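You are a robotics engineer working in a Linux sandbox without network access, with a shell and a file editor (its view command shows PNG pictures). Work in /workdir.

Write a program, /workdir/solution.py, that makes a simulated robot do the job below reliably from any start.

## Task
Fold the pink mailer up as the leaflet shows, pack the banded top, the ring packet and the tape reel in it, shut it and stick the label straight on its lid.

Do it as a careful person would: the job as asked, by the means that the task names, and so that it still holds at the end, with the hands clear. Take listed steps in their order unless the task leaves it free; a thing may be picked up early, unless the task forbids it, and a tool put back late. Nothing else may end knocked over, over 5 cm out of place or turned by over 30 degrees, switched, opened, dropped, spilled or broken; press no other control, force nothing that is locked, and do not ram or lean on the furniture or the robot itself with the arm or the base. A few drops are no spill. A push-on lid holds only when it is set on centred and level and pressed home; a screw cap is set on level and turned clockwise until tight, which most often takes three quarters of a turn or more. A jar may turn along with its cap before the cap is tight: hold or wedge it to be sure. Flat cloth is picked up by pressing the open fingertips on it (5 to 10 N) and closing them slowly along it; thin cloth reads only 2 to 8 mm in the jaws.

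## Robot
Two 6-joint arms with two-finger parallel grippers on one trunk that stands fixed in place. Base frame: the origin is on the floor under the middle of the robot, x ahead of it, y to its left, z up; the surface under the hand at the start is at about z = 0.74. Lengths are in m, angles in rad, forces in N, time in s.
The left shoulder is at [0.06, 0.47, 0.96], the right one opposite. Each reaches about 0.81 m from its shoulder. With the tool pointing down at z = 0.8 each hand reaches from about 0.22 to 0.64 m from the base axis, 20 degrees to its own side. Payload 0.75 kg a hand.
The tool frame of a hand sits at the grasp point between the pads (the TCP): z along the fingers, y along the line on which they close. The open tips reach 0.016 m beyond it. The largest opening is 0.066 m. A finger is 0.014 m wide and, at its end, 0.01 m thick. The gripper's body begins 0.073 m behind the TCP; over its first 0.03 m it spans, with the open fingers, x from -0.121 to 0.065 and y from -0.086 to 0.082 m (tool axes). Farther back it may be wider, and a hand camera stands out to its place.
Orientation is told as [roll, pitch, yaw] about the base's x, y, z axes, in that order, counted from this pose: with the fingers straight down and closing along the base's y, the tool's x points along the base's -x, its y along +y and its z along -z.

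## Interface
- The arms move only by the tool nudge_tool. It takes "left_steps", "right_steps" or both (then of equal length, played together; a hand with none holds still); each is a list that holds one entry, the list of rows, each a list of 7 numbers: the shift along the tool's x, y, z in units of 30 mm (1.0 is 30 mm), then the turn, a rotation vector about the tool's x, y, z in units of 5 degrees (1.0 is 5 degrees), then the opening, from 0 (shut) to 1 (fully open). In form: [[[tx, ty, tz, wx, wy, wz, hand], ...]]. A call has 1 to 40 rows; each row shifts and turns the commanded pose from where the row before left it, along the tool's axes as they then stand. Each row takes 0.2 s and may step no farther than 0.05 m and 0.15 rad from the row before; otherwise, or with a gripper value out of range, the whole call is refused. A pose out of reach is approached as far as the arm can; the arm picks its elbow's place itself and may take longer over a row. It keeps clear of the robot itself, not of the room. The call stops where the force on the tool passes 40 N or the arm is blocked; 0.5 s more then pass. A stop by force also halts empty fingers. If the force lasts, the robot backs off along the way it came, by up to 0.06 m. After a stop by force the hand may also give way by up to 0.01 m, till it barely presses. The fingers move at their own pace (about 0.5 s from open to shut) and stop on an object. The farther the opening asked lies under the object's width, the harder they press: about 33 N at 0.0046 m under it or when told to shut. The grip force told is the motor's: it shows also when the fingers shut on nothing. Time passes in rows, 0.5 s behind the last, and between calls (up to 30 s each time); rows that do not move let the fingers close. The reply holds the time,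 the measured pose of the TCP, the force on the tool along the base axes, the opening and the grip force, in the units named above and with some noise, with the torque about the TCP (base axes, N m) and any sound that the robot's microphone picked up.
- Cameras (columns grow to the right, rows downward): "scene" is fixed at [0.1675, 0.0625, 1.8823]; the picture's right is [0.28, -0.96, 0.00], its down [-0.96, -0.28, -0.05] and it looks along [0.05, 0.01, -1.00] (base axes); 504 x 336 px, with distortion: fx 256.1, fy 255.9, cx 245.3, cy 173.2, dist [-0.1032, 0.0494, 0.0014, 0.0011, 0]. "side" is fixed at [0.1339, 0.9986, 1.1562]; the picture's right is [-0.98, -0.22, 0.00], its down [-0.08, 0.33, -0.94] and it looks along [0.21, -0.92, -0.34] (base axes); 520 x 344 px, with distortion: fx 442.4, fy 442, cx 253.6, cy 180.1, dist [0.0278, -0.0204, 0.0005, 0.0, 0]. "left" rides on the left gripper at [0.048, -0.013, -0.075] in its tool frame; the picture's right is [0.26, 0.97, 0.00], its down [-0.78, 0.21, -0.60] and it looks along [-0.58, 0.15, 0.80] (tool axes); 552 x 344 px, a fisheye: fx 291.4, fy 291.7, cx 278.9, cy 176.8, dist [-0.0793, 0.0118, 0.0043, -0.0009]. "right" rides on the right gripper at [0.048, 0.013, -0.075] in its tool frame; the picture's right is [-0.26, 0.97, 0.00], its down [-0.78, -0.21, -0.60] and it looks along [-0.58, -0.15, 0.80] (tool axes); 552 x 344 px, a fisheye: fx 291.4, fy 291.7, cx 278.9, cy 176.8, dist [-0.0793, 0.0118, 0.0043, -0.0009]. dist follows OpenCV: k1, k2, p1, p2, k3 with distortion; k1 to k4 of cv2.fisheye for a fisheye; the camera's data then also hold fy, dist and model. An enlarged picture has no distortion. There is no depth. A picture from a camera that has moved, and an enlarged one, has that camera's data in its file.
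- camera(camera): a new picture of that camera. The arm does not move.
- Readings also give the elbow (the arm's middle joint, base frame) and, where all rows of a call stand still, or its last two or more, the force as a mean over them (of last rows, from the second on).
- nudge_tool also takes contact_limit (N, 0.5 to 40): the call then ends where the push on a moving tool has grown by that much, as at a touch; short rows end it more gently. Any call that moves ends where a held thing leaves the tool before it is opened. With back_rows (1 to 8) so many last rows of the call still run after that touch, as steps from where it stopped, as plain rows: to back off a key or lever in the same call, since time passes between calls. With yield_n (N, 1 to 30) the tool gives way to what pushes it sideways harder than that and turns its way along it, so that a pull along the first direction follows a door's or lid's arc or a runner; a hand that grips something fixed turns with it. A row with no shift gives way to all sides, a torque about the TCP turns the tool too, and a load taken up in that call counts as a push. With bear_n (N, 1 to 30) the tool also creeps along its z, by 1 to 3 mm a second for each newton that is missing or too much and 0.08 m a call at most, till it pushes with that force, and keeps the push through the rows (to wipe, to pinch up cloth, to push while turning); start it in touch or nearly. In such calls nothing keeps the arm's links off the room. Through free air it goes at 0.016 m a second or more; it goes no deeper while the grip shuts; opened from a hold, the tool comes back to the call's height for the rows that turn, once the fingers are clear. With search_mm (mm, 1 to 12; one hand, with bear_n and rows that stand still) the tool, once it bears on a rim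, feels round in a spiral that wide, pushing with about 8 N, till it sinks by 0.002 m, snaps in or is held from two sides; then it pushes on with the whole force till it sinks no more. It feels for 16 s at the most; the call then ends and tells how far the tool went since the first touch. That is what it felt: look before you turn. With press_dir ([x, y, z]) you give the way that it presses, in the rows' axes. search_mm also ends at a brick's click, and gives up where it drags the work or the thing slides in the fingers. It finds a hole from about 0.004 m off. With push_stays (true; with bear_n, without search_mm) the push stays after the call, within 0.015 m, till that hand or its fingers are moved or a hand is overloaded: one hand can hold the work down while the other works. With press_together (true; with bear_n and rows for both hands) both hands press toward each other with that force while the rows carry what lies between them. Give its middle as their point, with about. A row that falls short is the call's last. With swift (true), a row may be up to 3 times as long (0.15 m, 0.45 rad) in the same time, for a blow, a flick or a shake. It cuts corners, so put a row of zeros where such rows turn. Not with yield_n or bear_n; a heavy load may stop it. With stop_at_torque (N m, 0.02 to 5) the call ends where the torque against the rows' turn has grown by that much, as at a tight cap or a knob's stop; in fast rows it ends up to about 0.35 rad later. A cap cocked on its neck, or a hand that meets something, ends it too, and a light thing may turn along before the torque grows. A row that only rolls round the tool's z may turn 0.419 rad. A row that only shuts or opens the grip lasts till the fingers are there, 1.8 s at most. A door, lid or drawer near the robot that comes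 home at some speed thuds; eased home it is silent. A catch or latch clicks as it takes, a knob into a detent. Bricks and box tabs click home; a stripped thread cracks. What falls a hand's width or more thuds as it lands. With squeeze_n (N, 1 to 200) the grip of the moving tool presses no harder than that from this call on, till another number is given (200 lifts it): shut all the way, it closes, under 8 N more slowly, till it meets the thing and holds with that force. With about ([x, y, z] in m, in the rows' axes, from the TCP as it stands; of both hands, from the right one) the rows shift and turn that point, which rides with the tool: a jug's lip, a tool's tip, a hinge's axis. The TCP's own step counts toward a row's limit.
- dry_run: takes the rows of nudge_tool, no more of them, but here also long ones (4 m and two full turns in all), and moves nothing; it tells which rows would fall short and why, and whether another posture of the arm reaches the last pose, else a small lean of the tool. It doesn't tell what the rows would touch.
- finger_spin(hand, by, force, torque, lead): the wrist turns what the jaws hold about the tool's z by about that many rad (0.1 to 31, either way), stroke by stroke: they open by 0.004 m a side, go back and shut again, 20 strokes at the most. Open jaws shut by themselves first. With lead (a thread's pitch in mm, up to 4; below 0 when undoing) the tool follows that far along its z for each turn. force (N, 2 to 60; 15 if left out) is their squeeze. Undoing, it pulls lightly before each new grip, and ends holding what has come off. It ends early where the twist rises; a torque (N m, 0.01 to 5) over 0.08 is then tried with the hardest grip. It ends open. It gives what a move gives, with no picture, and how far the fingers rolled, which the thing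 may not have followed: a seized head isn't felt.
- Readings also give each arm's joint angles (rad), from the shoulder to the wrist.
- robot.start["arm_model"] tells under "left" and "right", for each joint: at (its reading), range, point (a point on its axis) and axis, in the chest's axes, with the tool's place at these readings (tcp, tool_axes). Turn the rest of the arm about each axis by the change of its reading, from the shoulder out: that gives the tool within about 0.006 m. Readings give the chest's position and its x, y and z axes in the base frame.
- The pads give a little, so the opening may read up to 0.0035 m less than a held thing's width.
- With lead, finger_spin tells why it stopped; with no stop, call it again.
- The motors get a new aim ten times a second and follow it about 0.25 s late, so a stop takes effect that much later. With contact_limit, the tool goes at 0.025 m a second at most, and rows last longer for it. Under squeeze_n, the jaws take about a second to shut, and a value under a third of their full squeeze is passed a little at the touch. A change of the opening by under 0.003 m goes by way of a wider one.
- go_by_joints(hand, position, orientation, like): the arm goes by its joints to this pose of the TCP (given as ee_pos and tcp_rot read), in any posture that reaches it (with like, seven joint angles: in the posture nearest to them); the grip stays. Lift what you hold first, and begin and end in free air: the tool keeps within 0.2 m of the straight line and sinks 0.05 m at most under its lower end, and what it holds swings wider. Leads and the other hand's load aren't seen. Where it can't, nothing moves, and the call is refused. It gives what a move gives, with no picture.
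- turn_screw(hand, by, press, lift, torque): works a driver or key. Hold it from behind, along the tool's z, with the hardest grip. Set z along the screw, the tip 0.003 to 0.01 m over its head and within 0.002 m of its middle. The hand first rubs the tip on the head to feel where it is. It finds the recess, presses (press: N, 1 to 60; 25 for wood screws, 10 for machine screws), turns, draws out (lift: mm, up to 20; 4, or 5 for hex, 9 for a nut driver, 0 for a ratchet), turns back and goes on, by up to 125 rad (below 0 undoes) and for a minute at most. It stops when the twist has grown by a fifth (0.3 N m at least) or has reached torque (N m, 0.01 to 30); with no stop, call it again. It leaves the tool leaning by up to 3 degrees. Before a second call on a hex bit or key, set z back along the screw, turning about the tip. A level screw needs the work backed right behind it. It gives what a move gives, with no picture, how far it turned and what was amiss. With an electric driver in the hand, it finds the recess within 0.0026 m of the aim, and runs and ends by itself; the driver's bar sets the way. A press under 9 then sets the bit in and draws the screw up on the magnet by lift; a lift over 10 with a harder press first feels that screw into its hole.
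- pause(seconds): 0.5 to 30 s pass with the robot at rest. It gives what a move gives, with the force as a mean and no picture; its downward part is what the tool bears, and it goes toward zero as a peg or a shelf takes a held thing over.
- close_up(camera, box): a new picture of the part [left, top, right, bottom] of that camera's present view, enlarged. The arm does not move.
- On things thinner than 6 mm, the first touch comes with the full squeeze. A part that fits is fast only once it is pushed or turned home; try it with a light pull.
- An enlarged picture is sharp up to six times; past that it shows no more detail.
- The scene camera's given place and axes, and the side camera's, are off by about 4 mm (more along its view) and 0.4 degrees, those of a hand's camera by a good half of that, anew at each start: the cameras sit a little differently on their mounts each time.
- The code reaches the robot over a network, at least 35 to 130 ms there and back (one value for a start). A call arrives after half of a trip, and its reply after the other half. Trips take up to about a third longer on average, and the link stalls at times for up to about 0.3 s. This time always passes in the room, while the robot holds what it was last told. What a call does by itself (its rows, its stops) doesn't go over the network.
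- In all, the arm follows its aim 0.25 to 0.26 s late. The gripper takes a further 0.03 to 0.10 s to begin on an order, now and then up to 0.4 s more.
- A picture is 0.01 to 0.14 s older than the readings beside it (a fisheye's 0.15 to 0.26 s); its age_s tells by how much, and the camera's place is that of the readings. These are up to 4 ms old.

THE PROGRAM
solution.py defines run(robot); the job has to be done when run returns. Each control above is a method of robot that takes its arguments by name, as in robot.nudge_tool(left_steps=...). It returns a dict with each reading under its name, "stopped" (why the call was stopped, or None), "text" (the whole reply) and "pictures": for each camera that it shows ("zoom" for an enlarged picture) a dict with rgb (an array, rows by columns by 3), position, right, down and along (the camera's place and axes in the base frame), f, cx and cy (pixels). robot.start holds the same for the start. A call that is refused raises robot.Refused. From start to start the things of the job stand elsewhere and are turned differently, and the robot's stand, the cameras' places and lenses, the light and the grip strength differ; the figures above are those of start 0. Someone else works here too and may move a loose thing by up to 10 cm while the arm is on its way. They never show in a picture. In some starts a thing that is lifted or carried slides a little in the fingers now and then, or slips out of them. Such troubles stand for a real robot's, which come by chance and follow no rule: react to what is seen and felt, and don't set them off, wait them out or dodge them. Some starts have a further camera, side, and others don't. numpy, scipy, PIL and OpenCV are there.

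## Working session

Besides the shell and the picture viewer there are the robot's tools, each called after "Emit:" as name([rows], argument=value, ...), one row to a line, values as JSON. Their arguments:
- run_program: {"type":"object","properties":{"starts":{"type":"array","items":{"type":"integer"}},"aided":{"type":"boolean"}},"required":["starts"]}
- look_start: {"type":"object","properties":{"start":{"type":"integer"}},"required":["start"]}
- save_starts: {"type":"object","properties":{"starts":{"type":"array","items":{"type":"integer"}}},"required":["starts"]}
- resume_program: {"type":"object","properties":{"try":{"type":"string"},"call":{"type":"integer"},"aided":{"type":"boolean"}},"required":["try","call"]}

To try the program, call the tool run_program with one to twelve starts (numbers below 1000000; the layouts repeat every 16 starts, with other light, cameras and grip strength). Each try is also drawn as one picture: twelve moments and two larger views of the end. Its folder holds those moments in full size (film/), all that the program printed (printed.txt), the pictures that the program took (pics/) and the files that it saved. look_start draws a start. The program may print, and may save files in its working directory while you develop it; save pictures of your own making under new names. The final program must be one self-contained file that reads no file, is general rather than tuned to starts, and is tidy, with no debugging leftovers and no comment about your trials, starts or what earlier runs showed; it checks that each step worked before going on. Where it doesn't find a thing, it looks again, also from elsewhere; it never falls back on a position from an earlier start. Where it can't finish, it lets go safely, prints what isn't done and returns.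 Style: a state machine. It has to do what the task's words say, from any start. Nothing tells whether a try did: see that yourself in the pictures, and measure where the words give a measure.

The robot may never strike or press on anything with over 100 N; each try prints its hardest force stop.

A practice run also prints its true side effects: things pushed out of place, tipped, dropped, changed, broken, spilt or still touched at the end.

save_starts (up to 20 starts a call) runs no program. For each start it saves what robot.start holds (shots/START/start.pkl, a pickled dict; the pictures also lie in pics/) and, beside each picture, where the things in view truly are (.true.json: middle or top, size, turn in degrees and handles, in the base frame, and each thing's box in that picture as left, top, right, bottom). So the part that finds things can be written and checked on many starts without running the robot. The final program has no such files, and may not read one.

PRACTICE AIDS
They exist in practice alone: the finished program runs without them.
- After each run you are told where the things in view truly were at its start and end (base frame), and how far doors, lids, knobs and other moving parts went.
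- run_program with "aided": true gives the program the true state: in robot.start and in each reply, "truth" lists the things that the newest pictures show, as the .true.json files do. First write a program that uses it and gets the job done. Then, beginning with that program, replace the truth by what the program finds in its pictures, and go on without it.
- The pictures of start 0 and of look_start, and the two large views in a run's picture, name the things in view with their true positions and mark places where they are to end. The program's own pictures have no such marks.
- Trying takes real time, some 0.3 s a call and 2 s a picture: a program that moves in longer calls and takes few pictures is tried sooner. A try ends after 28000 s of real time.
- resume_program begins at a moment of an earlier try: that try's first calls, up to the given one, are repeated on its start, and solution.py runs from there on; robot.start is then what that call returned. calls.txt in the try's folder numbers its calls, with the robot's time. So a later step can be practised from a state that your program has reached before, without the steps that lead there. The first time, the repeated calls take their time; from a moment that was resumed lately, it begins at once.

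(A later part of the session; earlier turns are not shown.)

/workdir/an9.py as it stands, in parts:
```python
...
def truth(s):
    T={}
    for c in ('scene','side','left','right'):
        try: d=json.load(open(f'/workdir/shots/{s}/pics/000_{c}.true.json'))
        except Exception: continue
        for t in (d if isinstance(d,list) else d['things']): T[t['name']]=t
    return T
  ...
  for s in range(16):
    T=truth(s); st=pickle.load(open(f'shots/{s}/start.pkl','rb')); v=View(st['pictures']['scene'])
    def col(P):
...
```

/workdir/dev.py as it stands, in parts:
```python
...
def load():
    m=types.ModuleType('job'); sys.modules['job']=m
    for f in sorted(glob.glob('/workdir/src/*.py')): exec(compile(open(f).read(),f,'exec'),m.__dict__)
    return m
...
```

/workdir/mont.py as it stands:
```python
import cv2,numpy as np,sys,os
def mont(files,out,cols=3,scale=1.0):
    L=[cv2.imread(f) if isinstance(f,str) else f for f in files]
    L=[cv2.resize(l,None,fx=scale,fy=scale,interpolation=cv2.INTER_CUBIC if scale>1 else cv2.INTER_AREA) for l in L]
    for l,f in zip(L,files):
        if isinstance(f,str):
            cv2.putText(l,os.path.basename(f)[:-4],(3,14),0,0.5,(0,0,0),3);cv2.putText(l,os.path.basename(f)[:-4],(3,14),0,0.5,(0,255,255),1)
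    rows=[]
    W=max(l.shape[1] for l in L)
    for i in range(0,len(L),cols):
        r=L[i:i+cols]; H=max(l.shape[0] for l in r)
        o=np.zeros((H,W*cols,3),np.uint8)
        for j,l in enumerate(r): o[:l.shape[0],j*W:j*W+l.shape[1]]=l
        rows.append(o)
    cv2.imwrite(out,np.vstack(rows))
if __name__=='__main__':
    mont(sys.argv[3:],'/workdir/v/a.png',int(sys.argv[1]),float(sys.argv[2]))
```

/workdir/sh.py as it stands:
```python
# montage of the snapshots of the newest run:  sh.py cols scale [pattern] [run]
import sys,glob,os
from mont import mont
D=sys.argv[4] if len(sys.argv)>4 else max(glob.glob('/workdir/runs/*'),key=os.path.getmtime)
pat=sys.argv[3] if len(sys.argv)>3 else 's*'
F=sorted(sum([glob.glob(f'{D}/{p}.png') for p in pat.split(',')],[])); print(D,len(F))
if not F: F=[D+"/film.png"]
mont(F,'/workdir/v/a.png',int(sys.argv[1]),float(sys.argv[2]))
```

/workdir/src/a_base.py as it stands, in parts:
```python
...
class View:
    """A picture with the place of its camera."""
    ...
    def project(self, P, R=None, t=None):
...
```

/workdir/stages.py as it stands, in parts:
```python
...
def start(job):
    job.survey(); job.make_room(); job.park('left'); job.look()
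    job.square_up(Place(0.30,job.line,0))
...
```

Emit:
resume_program(try="090_start26", call=54, aided=true)

```text
start 26: the program ran to its end; ended at 185 s after 71 calls; force stops 0; side effects: none; picture: runs/093_start26/film.png
truly, at the start (base frame, m): pink mailer middle [0.326, 0.057, 0.741], turned -69.0 degrees; banded top middle [0.422, 0.396, 0.757], turned -81.0 degrees; pink mailer inside top [0.33, 0.059, 0.743], turned -69.0 degrees; ring packet middle [0.268, 0.511, 0.748], turned -83.0 degrees; tape reel middle [0.279, 0.359, 0.757], turned -85.0 degrees; label middle [0.275, -0.325, 0.815], turned -90.0 degrees; pink mailer front wall middle [0.247, 0.027, 0.741], turned to -0.0 degrees (shut 90.0, open 0.0); pink mailer right front ear middle [0.284, -0.068, 0.741], turned to -0.0 degrees (shut 90.0, open 0.0); pink mailer right outer wall middle [0.369, -0.055, 0.741], turned to -0.0 degrees (shut 90.0, open 0.0); pink mailer left front ear middle [0.211, 0.122, 0.741], turned to -0.0 degrees (shut 90.0, open 0.0); pink mailer back wall middle [0.406, 0.088, 0.741], turned to -0.0 degrees (shut 90.0, open 0.0); pink mailer right wall top middle [0.384, -0.092, 0.741], turned to 0.0 degrees (shut 90.0, open 0.0); pink mailer right back ear middle [0.441, -0.007, 0.741], turned to 0.0 degrees (shut 90.0, open 0.0); pink mailer left outer wall middle [0.283, 0.169, 0.741], turned to -0.0 degrees (shut 90.0, open 0.0); pink mailer right inner wall middle [0.398, -0.128, 0.741], turned to 0.0 degrees (shut 90.0, open 0.0); pink mailer left back ear middle [0.368, 0.182, 0.741], turned to 0.0 degrees (shut 90.0, open 0.0)
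truly, at the end (base frame, m): pink mailer middle [0.307, 0.022, 0.741], turned -89.0 degrees; banded top middle [0.422, 0.396, 0.757], turned -81.0 degrees; pink mailer inside top [0.311, 0.022, 0.743], turned -89.0 degrees; ring packet middle [0.268, 0.511, 0.748], turned -83.0 degrees; tape reel middle [0.279, 0.359, 0.757], turned -85.0 degrees; label middle [0.275, -0.327, 0.815], turned -90.0 degrees; label feeder middle [0.315, -0.327, 0.777], turned -90.0 degrees; small green board middle [0.352, 0.39, 0.744], turned -85.0 degrees; pink mailer left inner wall middle [0.305, 0.22, 0.751], turned to 6.2 degrees (shut 90.0, open 0.0); skirt on a hanger middle [0.498, -0.725, 1.092], turned -178.0 degrees; pink mailer left wall top middle [0.305, 0.182, 0.742], turned to 7.4 degrees (shut 90.0, open 0.0); pink mailer right inner wall middle [0.309, -0.177, 0.742], turned to 1.0 degrees (shut 90.0, open 0.0); pink mailer right wall top middle [0.308, -0.138, 0.742], turned to -1.5 degrees (shut 90.0, open 0.0); pink mailer left outer wall middle [0.306, 0.142, 0.742], turned to 0.0 degrees (shut 90.0, open 0.0); pink mailer left front ear middle [0.222, 0.123, 0.742], turned to 0.1 degrees (shut 90.0, open 0.0); pink mailer left back ear middle [0.39, 0.124, 0.742], turned to 0.1 degrees (shut 90.0, open 0.0)
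truly, parts that move: pink mailer front wall turns from 90 (shut) to 0 (open) degrees: -0 at the start, -0 to 0.1 on the way, 0.1 at the end; pink mailer right front ear turns from 90 (shut) to 0 (open) degrees: -0 at the start, -0 to -0 on the way, 0 at the end; pink mailer right outer wall turns from 90 (shut) to 0 (open) degrees: -0 at the start, -0 to 4 on the way, 0.3 at the end; pink mailer left front ear turns from 90 (shut) to 0 (open) degrees: -0 at the start, -0 to 0.1 on the way, 0.1 at the end; pink mailer back wall turns from 90 (shut) to 0 (open) degrees: -0 at the start, -0 to -0 on the way, 0 at the end; pink mailer right wall top turns from 90 (shut) to 0 (open) degrees: 0 at the start, -1.6 to 14.1 on the way, -1.5 at the end; pink mailer right back ear turns from 90 (shut) to 0 (open) degrees: 0 at the start, 0 to 0 on the way, 0 at the end; pink mailer left outer wall turns from 90 (shut) to 0 (open) degrees: -0 at the start, -0 to 0.4 on the way, 0 at the end
```

```bash
cd /workdir; cat runs/09[23]*/notes.txt
```

```text
restored /workdir/runs/090_start23/ck_start.pkl 59
  look [ 3.   2.6 -0.6] 0.98 {}
trial left 8 7 one 0.06
   down   o0.0 t0.1 i0.0 edge u232.8 w1.5 | low u239.4 w0.2 d-1.3 dw0.4 F[-5  6 14]
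   push   o0.0 t0.1 i0.0 edge u232.8 w1.5 | low u238.2 w-0.7 d-2.2 dw2.0 F[-9 20 19]
   up     o0.0 t0.9 i0.9 edge u232.8 w3.6 | low u222.2 w16.9 d13.3 dw0.2 F[ 0  2 -6]
   off    o0.0 t0.9 i0.9 edge u232.8 w3.6 | low u248.2 w24.0 d20.3 dw0.2 F[ 0  0 -6]
trial left 8 7 one 0.06
   down   o0.0 t0.9 i0.9 edge u232.8 w3.6 | low u239.5 w-0.3 d-4.0 dw0.0 F[-4  4  9]
   push   o0.0 t0.8 i0.8 edge u232.8 w3.4 | low u233.3 w0.4 d-3.0 dw1.2 F[-5 14 10]
   up     o0.0 t6.2 i6.3 edge u231.1 w17.2 | low u231.7 w14.3 d-2.8 dw0.8 F[ 0  6 -5]
   48     o1.2 t26.1 i20.8 edge u208.8 w58.0 | low u210.2 w54.5 d-3.4 dw0.2 F[ 0  3 -4]
   off    o0.0 t7.6 i5.1 edge u231.0 w17.6 | low u246.9 w24.1 d6.5 dw-0.2 F[ 2 -1  3]
  look [ 0.3 -0.4 -0.1] 0.97 {}
trial right 4 7 steps 0.02
   down   o0.0 t0.1 i-0.0 edge u232.8 w1.5 | low u239.5 w-0.8 d-2.2 dw0.0 F[-4 -4  7]
   push   o0.0 t-0.0 i-0.0 edge u232.8 w1.4 | low u232.3 w-0.5 d-1.9 dw1.0 F[ -3 -12   5]
   up     o0.0 t5.3 i5.3 edge u231.6 w14.8 | low u231.0 w13.5 d-1.3 dw1.1 F[ 1 -4 -6]
   17     o0.0 t7.9 i7.9 edge u230.1 w21.3 | low u229.6 w20.4 d-0.9 dw0.7 F[ 0 -6 -5]
   22     o0.0 t10.4 i10.5 edge u228.1 w27.5 | low u227.5 w26.8 d-0.7 dw0.7 F[ 0 -6 -6]
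   30     o0.5 t-0.5 i-0.5 edge u232.8 w1.4 | low u218.0 w36.7 d35.3 dw-0.1 F[ 0  0 -6]
   off    o0.5 t-0.5 i-0.5 edge u232.8 w1.4 | low u246.4 w25.1 d23.8 dw-0.1 F[0 0 4]
trial right 4 7 steps 0.02
   down   o0.5 t-0.5 i-0.5 edge u232.8 w1.4 | low u237.1 w-0.1 d-1.5 dw0.2 F[-2 -2  4]
   push   o0.5 t-0.5 i-0.5 edge u232.8 w1.4 | low u232.0 w-0.2 d-1.6 dw1.3 F[ -4 -13   6]
   up     o0.0 t5.4 i5.5 edge u231.5 w15.2 | low u231.2 w13.9 d-1.3 dw1.1 F[ 1 -6 -5]
   17     o0.0 t7.6 i7.9 edge u230.2 w20.9 | low u230.0 w19.7 d-1.2 dw1.1 F[ 1 -7 -5]
   22     o0.0 t10.1 i10.4 edge u228.3 w27.0 | low u228.2 w26.0 d-1.0 dw1.0 F[ 1 -7 -5]
   30     o0.0 t14.0 i14.5 edge u224.1 w36.3 | low u224.4 w34.7 d-1.6 dw1.0 F[ 0 -6 -4]
   39     o0.8 t-0.8 i-0.8 edge u232.8 w1.4 | low u210.8 w46.3 d44.9 dw0.1 F[ 1  0 -6]
   off    o0.8 t-0.8 i-0.8 edge u232.8 w1.4 | low u247.1 w25.5 d24.1 dw0.1 F[0 2 4]
trial right 4 7 steps 0.02
   down   o0.8 t-0.8 i-0.8 edge u232.8 w1.4 | low u237.8 w-0.2 d-1.5 dw0.2 F[-3 -4  9]
   push   o0.8 t-0.8 i-0.8 edge u232.8 w1.4 | low u232.9 w-0.7 d-2.1 dw1.1 F[ -3 -14   9]
   up     o0.0 t5.1 i5.3 edge u231.6 w14.6 | low u231.4 w13.2 d-1.3 dw1.1 F[ 2 -6 -6]
   17     o0.0 t7.4 i7.7 edge u230.3 w20.4 | low u229.9 w19.1 d-1.3 dw1.0 F[ 1 -8 -6]
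   22     o0.0 t10.2 i10.5 edge u228.2 w27.2 | low u228.6 w26.0 d-1.2 dw1.0 F[ 1 -7 -5]
   30     o0.0 t14.0 i14.4 edge u224.2 w36.2 | low u224.5 w35.4 d-0.8 dw1.0 F[ 0 -7 -5]
   39     o0.8 t-0.8 i-0.8 edge u232.8 w1.4 | low u211.3 w46.6 d45.2 dw0.0 F[ 1  0 -6]
   off    o0.8 t-0.8 i-0.8 edge u232.8 w1.4 | low u245.1 w25.0 d23.6 dw0.0 F[0 0 4]
trial right 4 11 steps 0.02
   down   o0.8 t-0.8 i-0.8 edge u232.8 w1.4 | low u239.7 w-0.7 d-2.1 dw-0.3 F[ 0 -1  8]
   push   o0.8 t-0.8 i-0.8 edge u232.8 w1.4 | low u232.3 w-0.2 d-1.6 dw1.7 F[ -6 -17   8]
   up     o5.4 t-0.8 i-0.8 edge u232.3 w13.4 | low u231.8 w11.7 d-1.7 dw2.2 F[ 4 -9 -7]
   17     o-0.0 t7.4 i8.2 edge u230.2 w21.0 | low u229.4 w20.1 d-0.9 dw1.4 F[  0 -11  -4]
   22     o-0.0 t9.9 i10.7 edge u228.2 w27.1 | low u228.2 w26.2 d-0.9 dw1.3 F[  1 -10  -4]
   30     o1.0 t-0.4 i-0.4 edge u232.8 w2.9 | low u219.7 w37.0 d34.0 dw-0.1 F[ 2  0 -6]
   off    o0.5 t-0.4 i-0.4 edge u232.8 w1.6 | low u245.6 w25.0 d23.3 dw-0.1 F[-1  0  3]
restored /workdir/runs/090_start26/ck_start.pkl 54
  look [0.8 1.9 0.1] 0.98 {}
trial left 8 7 one 0.06
   down   o0.0 t0.0 i-0.0 edge u232.8 w1.4 | low u239.5 w-1.2 d-2.5 dw0.0 F[-1  1  3]
   push   o0.0 t-0.0 i-0.0 edge u232.8 w1.4 | low u232.9 w-1.3 d-2.6 dw1.4 F[-3 12  3]
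   up     o0.0 t0.9 i1.0 edge u232.8 w3.8 | low u223.2 w16.0 d12.2 dw0.4 F[-1  0 -6]
   off    o0.0 t0.9 i1.0 edge u232.8 w3.8 | low u247.0 w22.8 d19.0 dw0.4 F[ 0  0 -6]
trial left 8 7 one 0.06
   down   o0.0 t0.9 i1.0 edge u232.8 w3.8 | low u237.3 w-0.6 d-4.4 dw0.0 F[-2  2  3]
   push   o0.1 t0.8 i0.8 edge u232.8 w3.7 | low u232.7 w-1.1 d-4.7 dw0.8 F[-4 11  3]
   up     o0.3 t5.7 i5.7 edge u231.3 w16.6 | low u231.3 w12.7 d-3.9 dw0.7 F[ 1  6 -5]
   48     o0.4 t26.0 i22.9 edge u207.8 w57.8 | low u208.3 w53.6 d-4.2 dw0.3 F[ 0  3 -5]
   off    o0.0 t7.4 i6.2 edge u230.8 w18.6 | low u245.3 w24.1 d5.5 dw-0.3 F[ 2 -1  4]
  look [ 0.6  0.4 -0.2] 0.98 {}
trial right 4 7 steps 0.02
   down   o0.0 t0.1 i0.0 edge u232.8 w1.5 | low u238.2 w-1.4 d-2.9 dw0.2 F[-4 -4  7]
   push   o0.0 t-0.0 i-0.0 edge u232.8 w1.4 | low u232.4 w-0.6 d-1.9 dw1.7 F[ -5 -14   6]
   up     o0.0 t5.2 i5.3 edge u231.6 w14.7 | low u231.3 w12.5 d-2.2 dw1.6 F[ 1 -6 -5]
   17     o0.0 t8.2 i8.3 edge u229.9 w22.1 | low u229.5 w20.7 d-1.4 dw0.9 F[ 0 -6 -6]
   22     o0.0 t10.3 i10.5 edge u228.1 w27.4 | low u228.1 w25.5 d-1.8 dw1.0 F[ 1 -6 -5]
   30     o0.6 t-0.6 i-0.5 edge u232.8 w1.5 | low u216.8 w36.6 d35.1 dw0.4 F[ 0  1 -6]
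   off    o0.6 t-0.6 i-0.5 edge u232.8 w1.5 | low u248.0 w22.7 d21.1 dw0.4 F[0 0 2]
trial right 4 7 steps 0.02
   down   o0.6 t-0.6 i-0.5 edge u232.8 w1.5 | low u237.8 w-1.4 d-2.9 dw-0.2 F[-3 -2  5]
   push   o0.6 t-0.6 i-0.5 edge u232.8 w1.5 | low u232.4 w-1.3 d-2.8 dw1.5 F[ -5 -15   6]
   up     o0.0 t5.0 i5.2 edge u231.7 w14.3 | low u231.0 w12.2 d-2.1 dw1.0 F[ 1 -6 -6]
   17     o0.0 t7.5 i7.8 edge u230.3 w20.7 | low u230.0 w19.0 d-1.7 dw0.8 F[ 0 -7 -5]
   22     o0.0 t10.0 i10.5 edge u228.3 w27.0 | low u228.0 w25.3 d-1.7 dw0.8 F[ 0 -7 -5]
   30     o0.5 t-0.5 i-0.3 edge u232.8 w1.6 | low u215.8 w37.7 d36.1 dw-0.1 F[ 0  1 -5]
   off    o0.5 t-0.5 i-0.3 edge u232.8 w1.6 | low u246.4 w23.5 d21.9 dw-0.1 F[0 1 3]
trial right 4 7 steps 0.02
   down   o0.5 t-0.5 i-0.3 edge u232.8 w1.6 | low u237.8 w-0.7 d-2.3 dw0.0 F[-2 -3  4]
   push   o0.4 t-0.5 i-0.3 edge u232.8 w1.4 | low u232.6 w-1.3 d-2.7 dw1.2 F[ -4 -13   8]
   up     o0.0 t5.1 i5.3 edge u231.6 w14.6 | low u231.8 w12.7 d-1.8 dw1.0 F[ 1 -6 -5]
   17     o0.0 t8.0 i8.2 edge u230.0 w21.8 | low u229.6 w20.2 d-1.6 dw0.8 F[ 1 -6 -5]
   22     o0.0 t10.1 i10.3 edge u228.3 w26.9 | low u228.4 w25.2 d-1.7 dw0.8 F[-1 -7 -5]
   30     o0.0 t14.1 i14.2 edge u224.3 w36.1 | low u224.6 w34.1 d-2.0 dw0.5 F[-1 -6 -5]
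   39     o0.6 t-0.7 i-0.5 edge u232.8 w1.4 | low u212.1 w45.7 d44.3 dw-0.1 F[ 0  0 -6]
   off    o0.6 t-0.7 i-0.5 edge u232.8 w1.4 | low u246.2 w23.4 d22.0 dw-0.1 F[-1  1  3]
trial right 4 11 steps 0.02
   down   o0.6 t-0.6 i-0.5 edge u232.8 w1.5 | low u238.7 w-1.0 d-2.5 dw0.2 F[-4 -4  5]
   push   o0.6 t-0.6 i-0.5 edge u232.8 w1.5 | low u231.6 w-0.6 d-2.1 dw2.3 F[ -6 -19   8]
   up     o4.0 t0.4 i0.1 edge u232.4 w12.4 | low u231.0 w10.7 d-1.8 dw1.8 F[ 2 -9 -6]
   17     o-0.0 t7.0 i7.6 edge u230.5 w19.8 | low u229.7 w18.3 d-1.5 dw1.2 F[  0 -10  -5]
   22     o-0.0 t9.3 i10.2 edge u228.7 w25.7 | low u228.1 w24.4 d-1.4 dw1.2 F[  0 -10  -5]
   30     o-0.0 t13.4 i14.5 edge u224.5 w35.6 | low u223.6 w34.3 d-1.2 dw1.1 F[ 0 -9 -2]
   39     o0.5 t-1.6 i1.0 edge u232.8 w1.7 | low u208.6 w45.7 d44.0 dw0.0 F[ 1  1 -5]
   off    o0.5 t-1.6 i1.0 edge u232.8 w1.7 | low u244.2 w24.3 d22.6 dw0.0 F[1 0 3]
```

```bash
cd /workdir; tail -22 runs/090_start25/notes.txt | cut -c1-220; echo; tail -32 runs/090_start27/notes.txt | cut -c1-220; python sh.py 3 0.6 's*' runs/090_start25
```

```text
  look [ 0.5  1.1 -0.1] 0.98 {}
[65]   :   | box [ 1 -8  1] yaw 0.0 tilt 0
  edge -0.9 1.2
  look [0.1 0.1 0. ] 0.98 {}
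[75]   :   | box [ 1 -8  1] yaw -0.0 tilt 0
  edge -1.1 1.5
  look [ 0.3  0.  -0.1] 0.98 {}
[88]   :   | box [ 1 -8  1] yaw 0.1 tilt 0
  edge -9.0 0.0
  edge -1.3 1.2
[101] 01 pinched: L[-181 -22 54] e[3 0 1] F[4 1 1] w3  LIW=24 LOW=11 LWT=27 | box [-2 -9  1] yaw 0.1 tilt 0
[108] 02 forked: L[-182 -32 71] e[-1 -2 -2] F[-4 -5 3] w3 R[ 60 179 37] e[16 13 -4] F[ 8 -6 4] w66  LIW=17 LOW=22 LWT=24 | box [ -8 -28   5] yaw -3.0 tilt 3
[115] 03 pinned: R[ 44 164 37] e[ 0 -1 -4] F[ 2 -4 2] w66  BW=3 LOW=4 | box [ -4 -54   2] yaw -0.0 tilt 1
[117] 04 front: R[ 48 40 196] e[-1 -2 0] F[-6 8 -2] w66  LIW=10 LOW=4 LWT=11 | box [ -4 -54   1] yaw -0.0 tilt 0
[121] 05 free: L[-21 -75 94] e[-1 0 -1] F[ 0 1 -6] w0 R[ 43 163 60] e[ 1 -1 0] F[ 5 -7 3] w66  LOW=4 LWT=11 | box [ -5 -54   2] yaw 0.2 tilt 0
[129] 06 78: R[ 53 45 117] e[ 0 0 -1] F[-5 6 -5] w66  LOW=4 | box [ -4 -54   1] yaw 0.2 tilt 0
== checkpoint lifted: call 134, t=220.7
  look [-46.    6.3   0.8] 0.98 {'back': 0}
[141]   : R[140 173 117] e[ 0 -2 0] F[-2 4 -4] w66  LIW=10 LWT=11 | box [ 1 -9  2] yaw 0.3 tilt 0
  [143] STOP stopped in row 13 (right hand): the force on the tool passed its limit at 43 N (the readings are from after the stop); the commanded pose is now the measured one
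FAILED in back Stopped('stopped in row 13 (right hand): the force on the tool passed its limit at 43 N (the readings are from after the stop); the commanded pose is now the measured one') ['File "/workdir/src/c_job.py", 
[145] 07 failed: R[127 167 69] e[0 0 0] F[-5 8 -7] w66  LIW=10 LWT=11 | box [ 2 -8  2] yaw 0.3 tilt 0

  square [-7.4  4.7  8.8]
  look [ 0.7 -1.3 -1.4] 0.97 {}
[59]   : L[-95 -19 38] e[ 0 -1 -2] F[-1 -1 -6] w0 R[92 17 40] e[0 1 0] F[ 1 0 -5] w0  | box [ 0 -3  2] yaw 0.4 tilt 0
  square [-0.7  1.3  1.4]
== checkpoint start: call 59, t=92.0
  look [ 0.7  1.3 -0. ] 0.97 {}
[66]   :   | box [-1 -4  1] yaw 0.5 tilt 0
  edge -8.5 0.0
  edge 1.1 1.2
[81] 01 pinched: L[-184 -22 53] e[0 0 0] F[ 2 -3 0] w2  LIW=25 LOW=10 LWT=27 | box [-6 -4  1] yaw 0.5 tilt 0
[88] 02 forked: L[-185 -33 70] e[-1 -1 -1] F[-2 -2 0] w2 R[ 46 165 38] e[ 2 0 -3] F[ 5 -7 4] w66  LIW=23 LOW=10 LWT=28 | box [-6 -4 20] yaw 0.4 tilt 10
[93] 03 pinned: R[ 42 163 38] e[-2 -2 -3] F[ 2 -3 3] w66  BW=4 FW=8 LWT=11 RLW=9 | box [-1 -4  8] yaw 1.4 tilt 8
[95] 04 front: R[ 51 47 197] e[2 4 0] F[-4 9 -3] w66  BW=8 FW=52 LWT=11 RLW=17 | box [ -1 -23  41] yaw 1.4 tilt 52
[99] 05 free: L[ -9 -70 112] e[ 8 4 15] F[ 1 0 -4] w0 R[ 43 165 60] e[0 1 0] F[ 3 -6 2] w66  FW=17 RLW=9 | box [-1 -5 15] yaw 1.7 tilt 15
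[106] 06 78: R[ 57 53 119] e[4 8 1] F[-2 7 -4] w66  BW=73 FW=17 L=6 RLW=12 | box [ 0 -3  1] yaw 1.7 tilt 0
== checkpoint lifted: call 111, t=186.2
  look [ 1.  -1.8  2.8] 0.92 {'back': 27}
[117]   : R[138 123 120] e[ 1 -1 2] F[-2 5 -4] w66  BW=27 LIW=10 LWT=11 RLW=12 | box [-1 -2  1] yaw 0.4 tilt 0
[121] 07 over: R[ 63 -42 54] e[-2 9 6] F[-3 3 5] w31  LBE=-7 LIW=10 LWT=11 L=10 RBE=-7 RLW=-13 | box [ 0 -4  2] yaw -0.6 tilt 0
  [123] STOP stopped in row 4 (right hand): the held thing left the tool; the commanded pose is now the measured one
  look [-1.9  0.2 -1.3] 0.97 {'back': 79, 'front': 12}
[130]   :   LIW=10 RBE=-5 | box [-1 -3  2] yaw 0.1 tilt 0
== checkpoint back: call 130, t=243.6
  wide 0.59 [-6.1 -1.   0. ]
  look [-7.4 -2.  -0.1] 0.6 {}
[137]   :   LIW=10 RBE=-5 | box [-2 -4  2] yaw 0.1 tilt 0
  wide 0.54 [6.1 1.  0. ]
  look [ 7.  -0.4  0.2] 0.54 {'front': -1}
[146]   :   BW=73 FW=17 LBE=-5 LIW=10 LWT=11 | box [ -1 -11   2] yaw -0.2 tilt 0
  [149] STOP stopped in row 4 (right hand): the force on the tool passed its limit at 40 N (the readings are from after the stop); the commanded pose is now the measured one
FAILED in walls Stopped('stopped in row 4 (right hand): the force on the tool passed its limit at 40 N (the readings are from after the stop); the commanded pose is now the measured one') ['File "/workdir/stages.py", lin
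[151] 08 failed: R[ 22 -111 6] e[0 0 0] F[-1 1 4] w36  BW=73 FW=7 LBE=-5 LIW=10 LWT=11 | box [ -1 -11   2] yaw -0.2 tilt 0
runs/090_start25 8
```

View /workdir/v/a.png

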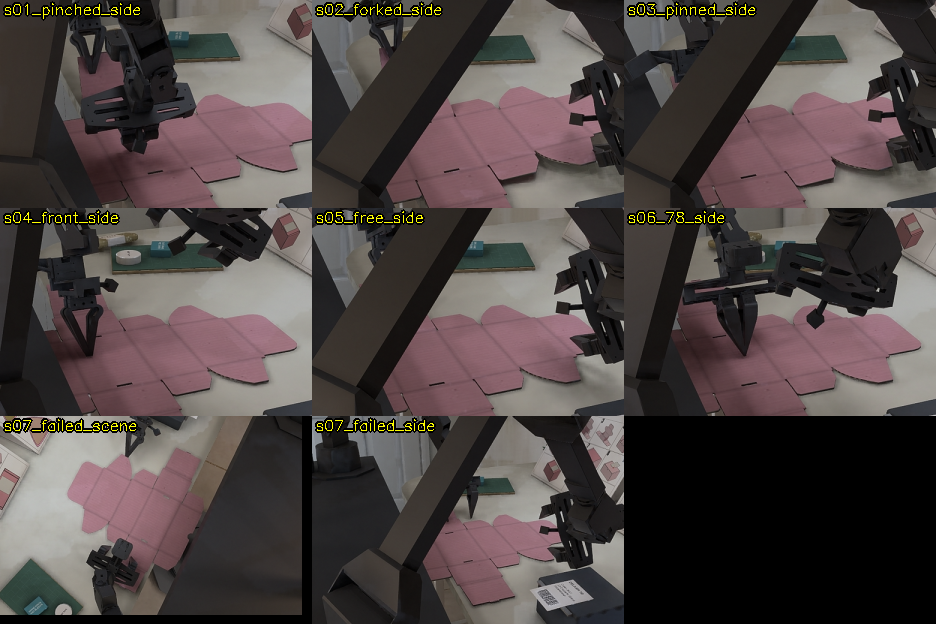

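```bash
cd /workdir; awk '$1>=100 && $1<=109' runs/090_start25/log.txt; echo; awk '$1>=80 && $1<=89' runs/090_start27/log.txt; python - <<'E'
import cv2
a=cv2.imread('/workdir/runs/090_start25/s02_forked_side.png'); print(a.shape)
from mont import mont
mont(['/workdir/runs/090_start25/s02_forked_side.png','/workdir/runs/090_start27/s02_forked_side.png' ],'/workdir/v/a.png',2,1.2)
E
ls runs/090_start27/*.png
```

```text
102 nudge_tool t=163.4 l p[278 207 812] F[ 1 -2  2] w2.8 r p[282  10 761] F[ 0 -1  4] w0.0
103 nudge_tool t=165.8 l p[278 208 811] F[0 0 2] w2.7 r p[282   9 848] F[-1  0 -5] w0.0
104 nudge_tool t=166.9 l p[264 206 828] F[ 4 -4 -4] w2.7 r p[282   9 848] F[ 0  1 -5] w0.0
105 nudge_tool t=168.3 l p[288 206 827] F[-6  3  2] w2.5 r p[282   9 849] F[ 0  2 -5] w0.0
106 go_by_joints t=171.8 l p[290 206 828] F[-5  2  0] w2.6 r p[ 433 -192  944] F[ 8  4 -3] w0.0
107 nudge_tool t=176.6 l p[292 208 828] F[-5  4  3] w2.6 r p[512 -54 785] F[-6 -8  4] w65.7
109 nudge_tool t=179.1 l p[306 241 887] F[ 0 -1 -5] w39.7 r p[498 -38 785] F[-7 -4  3] w65.7

82 nudge_tool t=129.1 l p[281 161 804] F[1 0 2] w2.1 r p[278 -40 758] F[-3 -5  6] w0.0
83 nudge_tool t=131.5 l p[281 161 804] F[ 1 -2  2] w2.1 r p[278 -42 848] F[-1  0 -5] w0.0
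84 nudge_tool t=132.7 l p[267 161 823] F[ 3 -5 -4] w2.1 r p[278 -42 848] F[-1  0 -6] w0.0
85 nudge_tool t=134.4 l p[296 163 821] F[-4  4  0] w2.1 r p[278 -42 849] F[ 0  0 -5] w0.0
86 go_by_joints t=138.2 l p[297 162 821] F[-2  3  1] w2.1 r p[ 424 -247  940] F[ 7  2 -3] w0.0
87 nudge_tool t=143.1 l p[298 162 822] F[-2  2  0] w2.1 r p[487 -94 779] F[-7 -5  4] w66.1
89 nudge_tool t=145.6 l p[312 194 880] F[ 6 -4 -2] w39.1 r p[486 -92 779] F[-5 -4  4] w66.1
(347, 520, 3)
runs/090_start27/film.png
runs/090_start27/s01_pinched_side.png
runs/090_start27/s02_forked_side.png
runs/090_start27/s03_pinned_side.png
runs/090_start27/s04_front_side.png
runs/090_start27/s05_free_side.png
runs/090_start27/s06_78_side.png
runs/090_start27/s07_over_side.png
runs/090_start27/s08_failed_scene.png
runs/090_start27/s08_failed_side.png
```

```bash
cd /workdir; python - <<'E'
import json,glob
for s in range(16):
    seen={}
    for f in glob.glob(f'shots/{s}/pics/*.true.json'):
        d=json.load(open(f)); d=d if isinstance(d,list) else d.get('things',d)
        for t in d: seen[t['name']]=t
    print(s,[(n,t['centre'],t.get('size'),t.get('yaw')) for n,t in seen.items() if 'leaf' in n or 'feeder' in n], [n for n in seen if 'mailer' not in n] if s in(0,9) else '')
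E
python -c "
from mont import mont
mont(['/workdir/runs/090_start25/s02_forked_side.png','/workdir/runs/090_start25/pics/000_scene.png' ],'/workdir/v/a.png',2,1.2)"
```

```text
0 [] ['banded top', 'ring packet', 'tape reel', 'label']
1 [] 
2 [] 
3 [] 
4 [] 
5 [] 
6 [] 
7 [] 
8 [] 
9 [] ['banded top', 'ring packet', 'tape reel', 'label']
10 [] 
11 [] 
12 [] 
13 [] 
14 [] 
15 [] 
```

View /workdir/v/a.png

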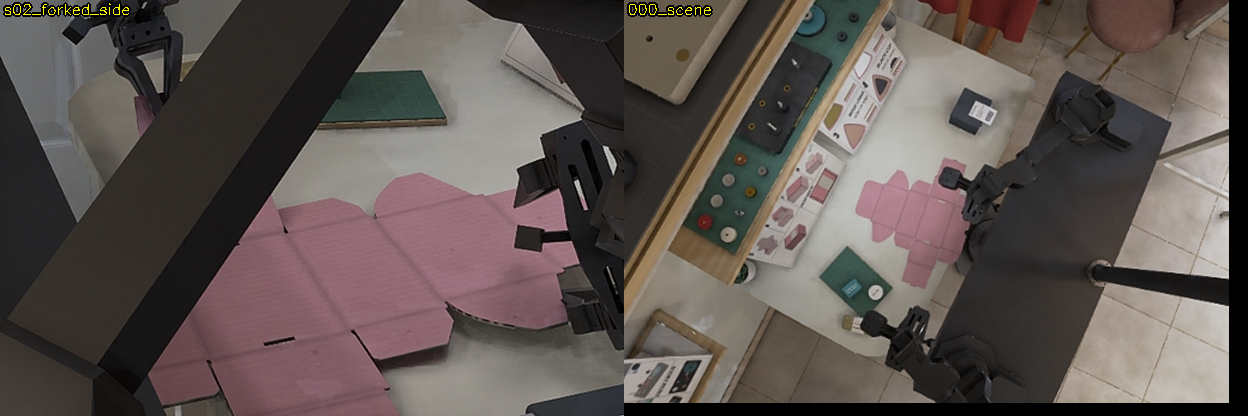

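```bash
cd /workdir; cat > t13.py <<'E'
from dev import *
import an9
ims=[]
for s in range(16):
    st=pickle.load(open(f'shots/{s}/start.pkl','rb')); v=View(st['pictures']['scene'])
    xs,ys=np.arange(0.80,0.05,-0.003),np.arange(0.7,-0.7,-0.003)
    P=np.stack(np.meshgrid(xs,ys,[TABLE],indexing='ij'),-1)[:,:,0]; q=v.project(P).astype(np.float32)
    im=cv2.remap(v.rgb[:,:,::-1],q[...,0],q[...,1],cv2.INTER_LINEAR); im=np.clip(im*(200/np.percentile(im,90)),0,255).astype(np.uint8)
    for x in (0.13,0.18,0.23,0.6,0.65,0.7):
        i=int(round((0.80-x)/0.003)); im[i,::8]=(0,255,255); im[i,1::8]=(0,0,255)
    T=an9.truth(s); T=T if isinstance(T,dict) else {t['name']:t for t in T}
    cv2.putText(im,'%d label x %.3f'%(s,T['label']['centre'][0]),(3,12),0,0.45,(0,255,255),1); ims.append(im)
cv2.imwrite('v/a.png',np.vstack([np.hstack(ims[i:i+4]) for i in range(0,16,4)]))
E
python t13.py | tail -3
```

```text
(no output)
```

View /workdir/v/a.png

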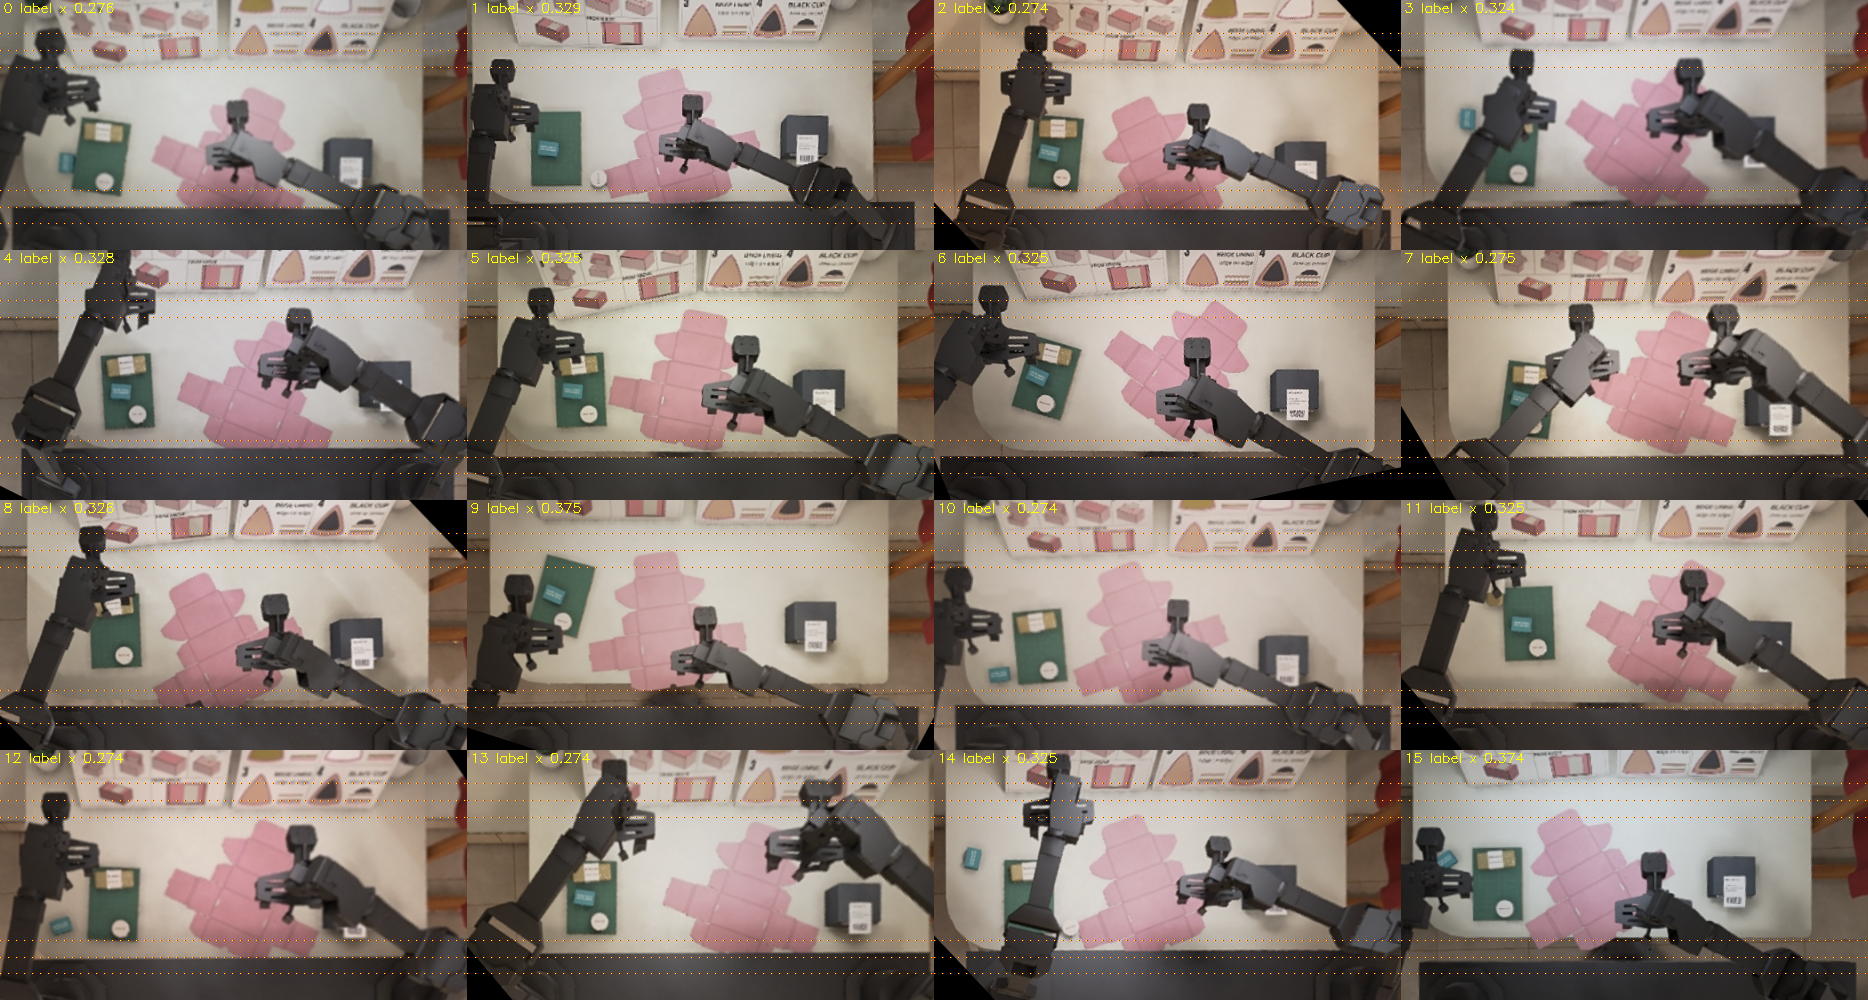

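```bash
cd /workdir; for s in 22; do sed -n '/checkpoint raised:/,$p' runs/090_start$s/notes.txt | grep -v -E "MOVED|seen|floor|width" | cut -c1-250; done
```

```text
== checkpoint raised: call 239, t=459.6
[243] 19 deep: L[-65 -15 20] e[1 1 0] F[1 2 4] w38  FW=65 LBE=90 LFE=90 LIW=50 LOW=90 LWT=103 RFE=82 ltab u42.0 w7.3 | box [ 6 -2  2] yaw -0.6 tilt 0
  [245] heard: click
[246] 20 shut: L[-79 -19 15] e[ 3 -3 -5] F[ 9 4 11] w10  LBE=89 LFE=89 LIW=99 LOW=89 LWT=82 RBE=79 RFE=82 ltab u77.0 w1.3 | box [ 5 -4  2] yaw -0.6 tilt 0
  click True
  look [-0.   0.5  0.3] 0.98 {'back': 69, 'front': 66}
[252]   : L[-76 -12 105] e[3 3 5] F[ 1 0 -4] w33  BW=69 FW=65 LBE=89 LFE=89 LIW=98 LOW=89 LWT=82 ltab u75.7 w1.3 | box [ 5 -2  1] yaw -1.1 tilt 0
  look [ 4.3  3.8 -0.2] 0.97 {'back': 69, 'front': 65}
[260]   :   BW=69 FW=65 LBE=89 LFE=89 LIW=84 LOW=89 LWT=95 RFE=82 ltab u75.6 w-0.3 | box [ 6 -1  3] yaw -0.8 tilt 1
== checkpoint left: call 260, t=499.9
  look [-0.1  0.1 -0. ] 0.98 {}
[261]   :   BW=69 FW=65 LBE=89 LFE=89 LIW=84 LOW=89 LWT=95 RFE=82 ltab u75.6 w-0.3 | box [ 6 -1  3] yaw -0.8 tilt 1
  edge -1.2 1.0
[270] 21 upright: R[ 85 -22 131] e[ 1 0 -2] F[11 -7 -2] w2  FW=65 LBE=90 LFE=90 LIW=85 LOW=90 LWT=95 RFE=88 ROW=86 RWT=4 ltab u75.6 w-0.3 | box [ 8 -1  6] yaw -0.8 tilt 3
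== checkpoint raised2: call 272, t=525.8
[276] 22 deep: R[ 64 -16 21] e[-2 0 1] F[-1 1 4] w38  LBE=90 LFE=90 LIW=85 LOW=90 LWT=94 RBE=95 RFE=94 RIW=49 ROW=92 RWT=102 ltab u75.7 w-0.3 rtab u40.3 w6.8 | box [3 0 1] yaw -0.8 tilt 0
  [278] heard: click
[279] 23 shut: R[ 79 -18 15] e[-3 -2 -5] F[-10 5 11] w10  LBE=90 LFE=90 LIW=85 LOW=90 LWT=95 RBE=89 RFE=89 RIW=95 ROW=89 RWT=86 ltab u75.8 w-0.3 rtab u76.9 w0.9 | box [3 0 1] yaw -0.8 tilt 0
  click True
  look [1.  1.7 0.2] 0.96 {'back': 69, 'front': 65}
[286]   :   LBE=89 LFE=89 LIW=85 LOW=89 LWT=95 RWT=85 ltab u75.6 w-0.2 rtab u75.6 w0.9 | box [ 5 -2  1] yaw -0.9 tilt 0
== checkpoint right: call 286, t=554.1
[299] 24 in: L[ 1 8 41] e[ 1 -1 -1] F[-9 -5 2] w49  BW=68 FW=65 LBE=89 LIW=85 LOW=89 LWT=95 RBE=89 RIW=94 ROW=89 RWT=85 ltab u75.6 w-0.2 rtab u75.6 w0.9 | box [ 5 -2  1] yaw -0.9 tilt 0
banded top True
[312] 25 in: L[ 1 6 28] e[1 0 3] F[-10 -5 5] w40  BW=68 FW=65 LBE=89 LIW=85 LOW=89 LWT=95 RBE=89 RIW=94 ROW=89 RWT=85 ltab u75.6 w-0.2 rtab u75.6 w0.9 | box [ 5 -2  1] yaw -0.9 tilt 0
ring packet True
[328] 26 in: L[ 0 4 42] e[ 0 -2 1] F[-9 -6 5] w48  BW=68 FW=65 LBE=89 LFE=89 LIW=85 LOW=89 LWT=95 RIW=94 ROW=89 RWT=85 ltab u75.6 w-0.2 rtab u75.6 w0.9 | box [7 0 1] yaw 0.1 tilt 0
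tape reel True
  look [ 2.9 -3.2  0.6] 0.96 {'back': 69, 'front': 66}
[331]   :   LBE=89 LFE=89 LIW=85 LOW=89 LWT=95 RWT=85 ltab u75.6 w-0.2 rtab u75.6 w0.9 | box [ 5 -2  1] yaw -0.5 tilt 0
== checkpoint packed: call 331, t=641.4
  look [0.1 0.8 0. ] 0.97 {'back': 69}
[335]   :   BW=68 FW=65 LBE=89 LFE=89 LIW=85 LOW=89 LWT=95 RWT=85 ltab u75.6 w-0.2 rtab u75.6 w0.9 | box [ 5 -2  2] yaw -0.5 tilt 1
[339] 27 tuck: R[ 53 124 196] e[-2 2 2] F[ 3 -4 3] w2  FW=65 LBE=89 LFE=89 LIW=85 LOW=89 LWT=95 ltab u75.6 w-0.2 rtab u75.6 w0.9 | box [ 5 -2  2] yaw -0.5 tilt 0
[341] 28 rolled: R[ 54 34 156] e[-1 0 1] F[ 1 -2 4] w2  LBE=89 LFE=89 LIW=85 LOW=89 LWT=95 L=23 RWT=85 TF=102 ltab u75.6 w-0.2 rtab u75.6 w0.9 | box [ 5 -2  1] yaw -0.5 tilt 0
  look [-0.8 -0.2 -0.2] 0.95 {'back': 70, 'lid': 7, 'tuck': 52}
[343]   : R[175 73 192] e[ 1 -1 1] F[-1 3 -4] w32  BW=69 FW=65 LBE=89 LFE=89 LIW=85 LOW=89 LWT=95 L=8 ltab u75.8 w-0.2 rtab u75.6 w0.9 | box [ 5 -1  2] yaw -0.3 tilt 0
[347] 29 pinch: R[ 57 88 125] e[3 4 0] F[ 4 -6 3] w9  LBE=89 LFE=89 LIW=85 LOW=89 LWT=94 L=5 RBE=89 RLW=163 TF=51 ltab u75.6 w-0.2 rtab u75.6 w0.9 | box [ 5 -1  2] yaw -0.3 tilt 1
[349] 30 wing: R[191 89 172] e[1 2 2] F[-3 9 -4] w37  BW=70 FW=65 LBE=89 LFE=89 LIW=85 LOW=89 LWT=94 L=6 RLW=92 ltab u75.6 w-0.2 rtab u75.6 w0.9 | box [ 5 -1  2] yaw -0.3 tilt 0
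  look [0.3 0.2 0.4] 0.94 {'back': 70, 'lid': 6, 'tuck': 51}
[358]   :   BW=70 FW=65 L=6 RBE=89 RFE=89 RIW=84 RLW=92 ROW=90 RWT=95 TF=51 ltab u75.6 w-0.2 rtab u75.6 w-0.3 | box [ 5 -2  1] yaw -0.8 tilt 0
[362] 31 pinch: L[-67 102 131] e[-13 17 6] F[-8 -4 7] w8  FW=65 LLW=18 L=7 RBE=90 RFE=90 RIW=85 RLW=92 ROW=90 RWT=95 TF=51 ltab u75.6 w-0.2 rtab u75.6 w-0.3 | box [ 6 -1  1] yaw -1.8 tilt 0
[364] 32 wing: L[-189 89 169] e[ 1 -1 0] F[ 2 8 -3] w36  BW=72 FW=65 LLW=9 L=9 RBE=90 RFE=90 RIW=85 RLW=92 ROW=90 RWT=94 ltab u75.6 w-0.2 rtab u75.6 w-0.3 | box [ -1 -15   2] yaw 8.2 tilt 0
  look [-16.2   4.2   9.2] 0.85 {'back': 69, 'lid': 12, 'tuck': 51, 'front': 69}
[369]   :   LBE=89 LFE=89 LIW=86 LLW=9 LOW=89 LWT=94 RWT=94 TF=51 ltab u75.6 w-0.1 rtab u75.8 w-0.1 | box [4 1 1] yaw -0.6 tilt 0
== checkpoint wings: call 369, t=729.7
[377] 33 pressed: L[ 48 -26 87] e[3 6 5] F[-1 1 11] w66 R[56 64 34] e[1 2 3] F[-2 7 -5] w0  BW=72 FW=59 L=97 RBE=89 RFE=89 RIW=86 RLW=91 ROW=89 RWT=94 TF=41 ltab u75.6 w-0.1 rtab u75.6 w-0.1 | box [-1 -9  1] yaw -1.6 tilt 0
  wide 0.57 [-23.4  14.9   0. ]
  look [-18.4  11.2  -1.7] 0.57 {}
[384]   :   LBE=89 LFE=89 LIW=85 LOW=89 LWT=94 RWT=94 TF=46 ltab u75.6 w-0.2 rtab u75.6 w-0.1 | box [ 4 -1  1] yaw -0.9 tilt 0
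[390] 34 home: L[ -3 -22 69] e[-3 -4 -9] F[1 1 5] w0  FW=59 LFE=89 LIW=85 LLW=-5 LOW=89 LWT=94 L=96 RFE=89 RWT=94 TF=62 ltab u75.6 w-0.2 rtab u75.6 w-0.1 | box [16 27  1] yaw -1.9 tilt 0
True
  wide 0.32 [25.5 -4.9  0. ]
  look [38.3 -6.6 -1.3] 0.51 {'back': 69}
[395]   :   LBE=89 LFE=89 LIW=85 LOW=89 LWT=94 RLW=91 RWT=94 ltab u75.6 w-0.2 rtab u75.6 w-0.1 | box [ 5 -9  1] yaw -0.6 tilt 0
== checkpoint shut: call 395, t=777.0
  wide 0.5 [-12.6   2.4   0. ]
  look [ 0.1 -0.1 -0.1] 0.5 {'back': 69}
[398]   :   LBE=89 LFE=89 LIW=85 LOW=89 LWT=94 RLW=91 RWT=94 ltab u75.6 w-0.2 rtab u75.6 w-0.1 | box [ 5 -9  1] yaw -0.6 tilt 0
  label [ 0.33 -0.37  0.  ] [ 0.333 -0.371  0.   ] 0.4456614553928375
FAILED in label AttributeError("'function' object has no attribute 'n'") ['File "/workdir/stages.py", line 81, in whole', 'File "/workdir/stages.py", line 63, in label', 'File "/workdir/src/c_job.py", line 724, in lay_label']
[411] 35 failed: R[ 33 -6 106] e[ 0 -1 0] F[ 4 -5 4] w0  BW=72 FW=59 L=58 RBE=89 RFE=89 RIW=86 RLW=93 ROW=89 RWT=94 TF=53 ltab u75.6 w-0.2 rtab u75.8 w-0.1 | box [-46  -9   1] yaw 0.4 tilt 0
```

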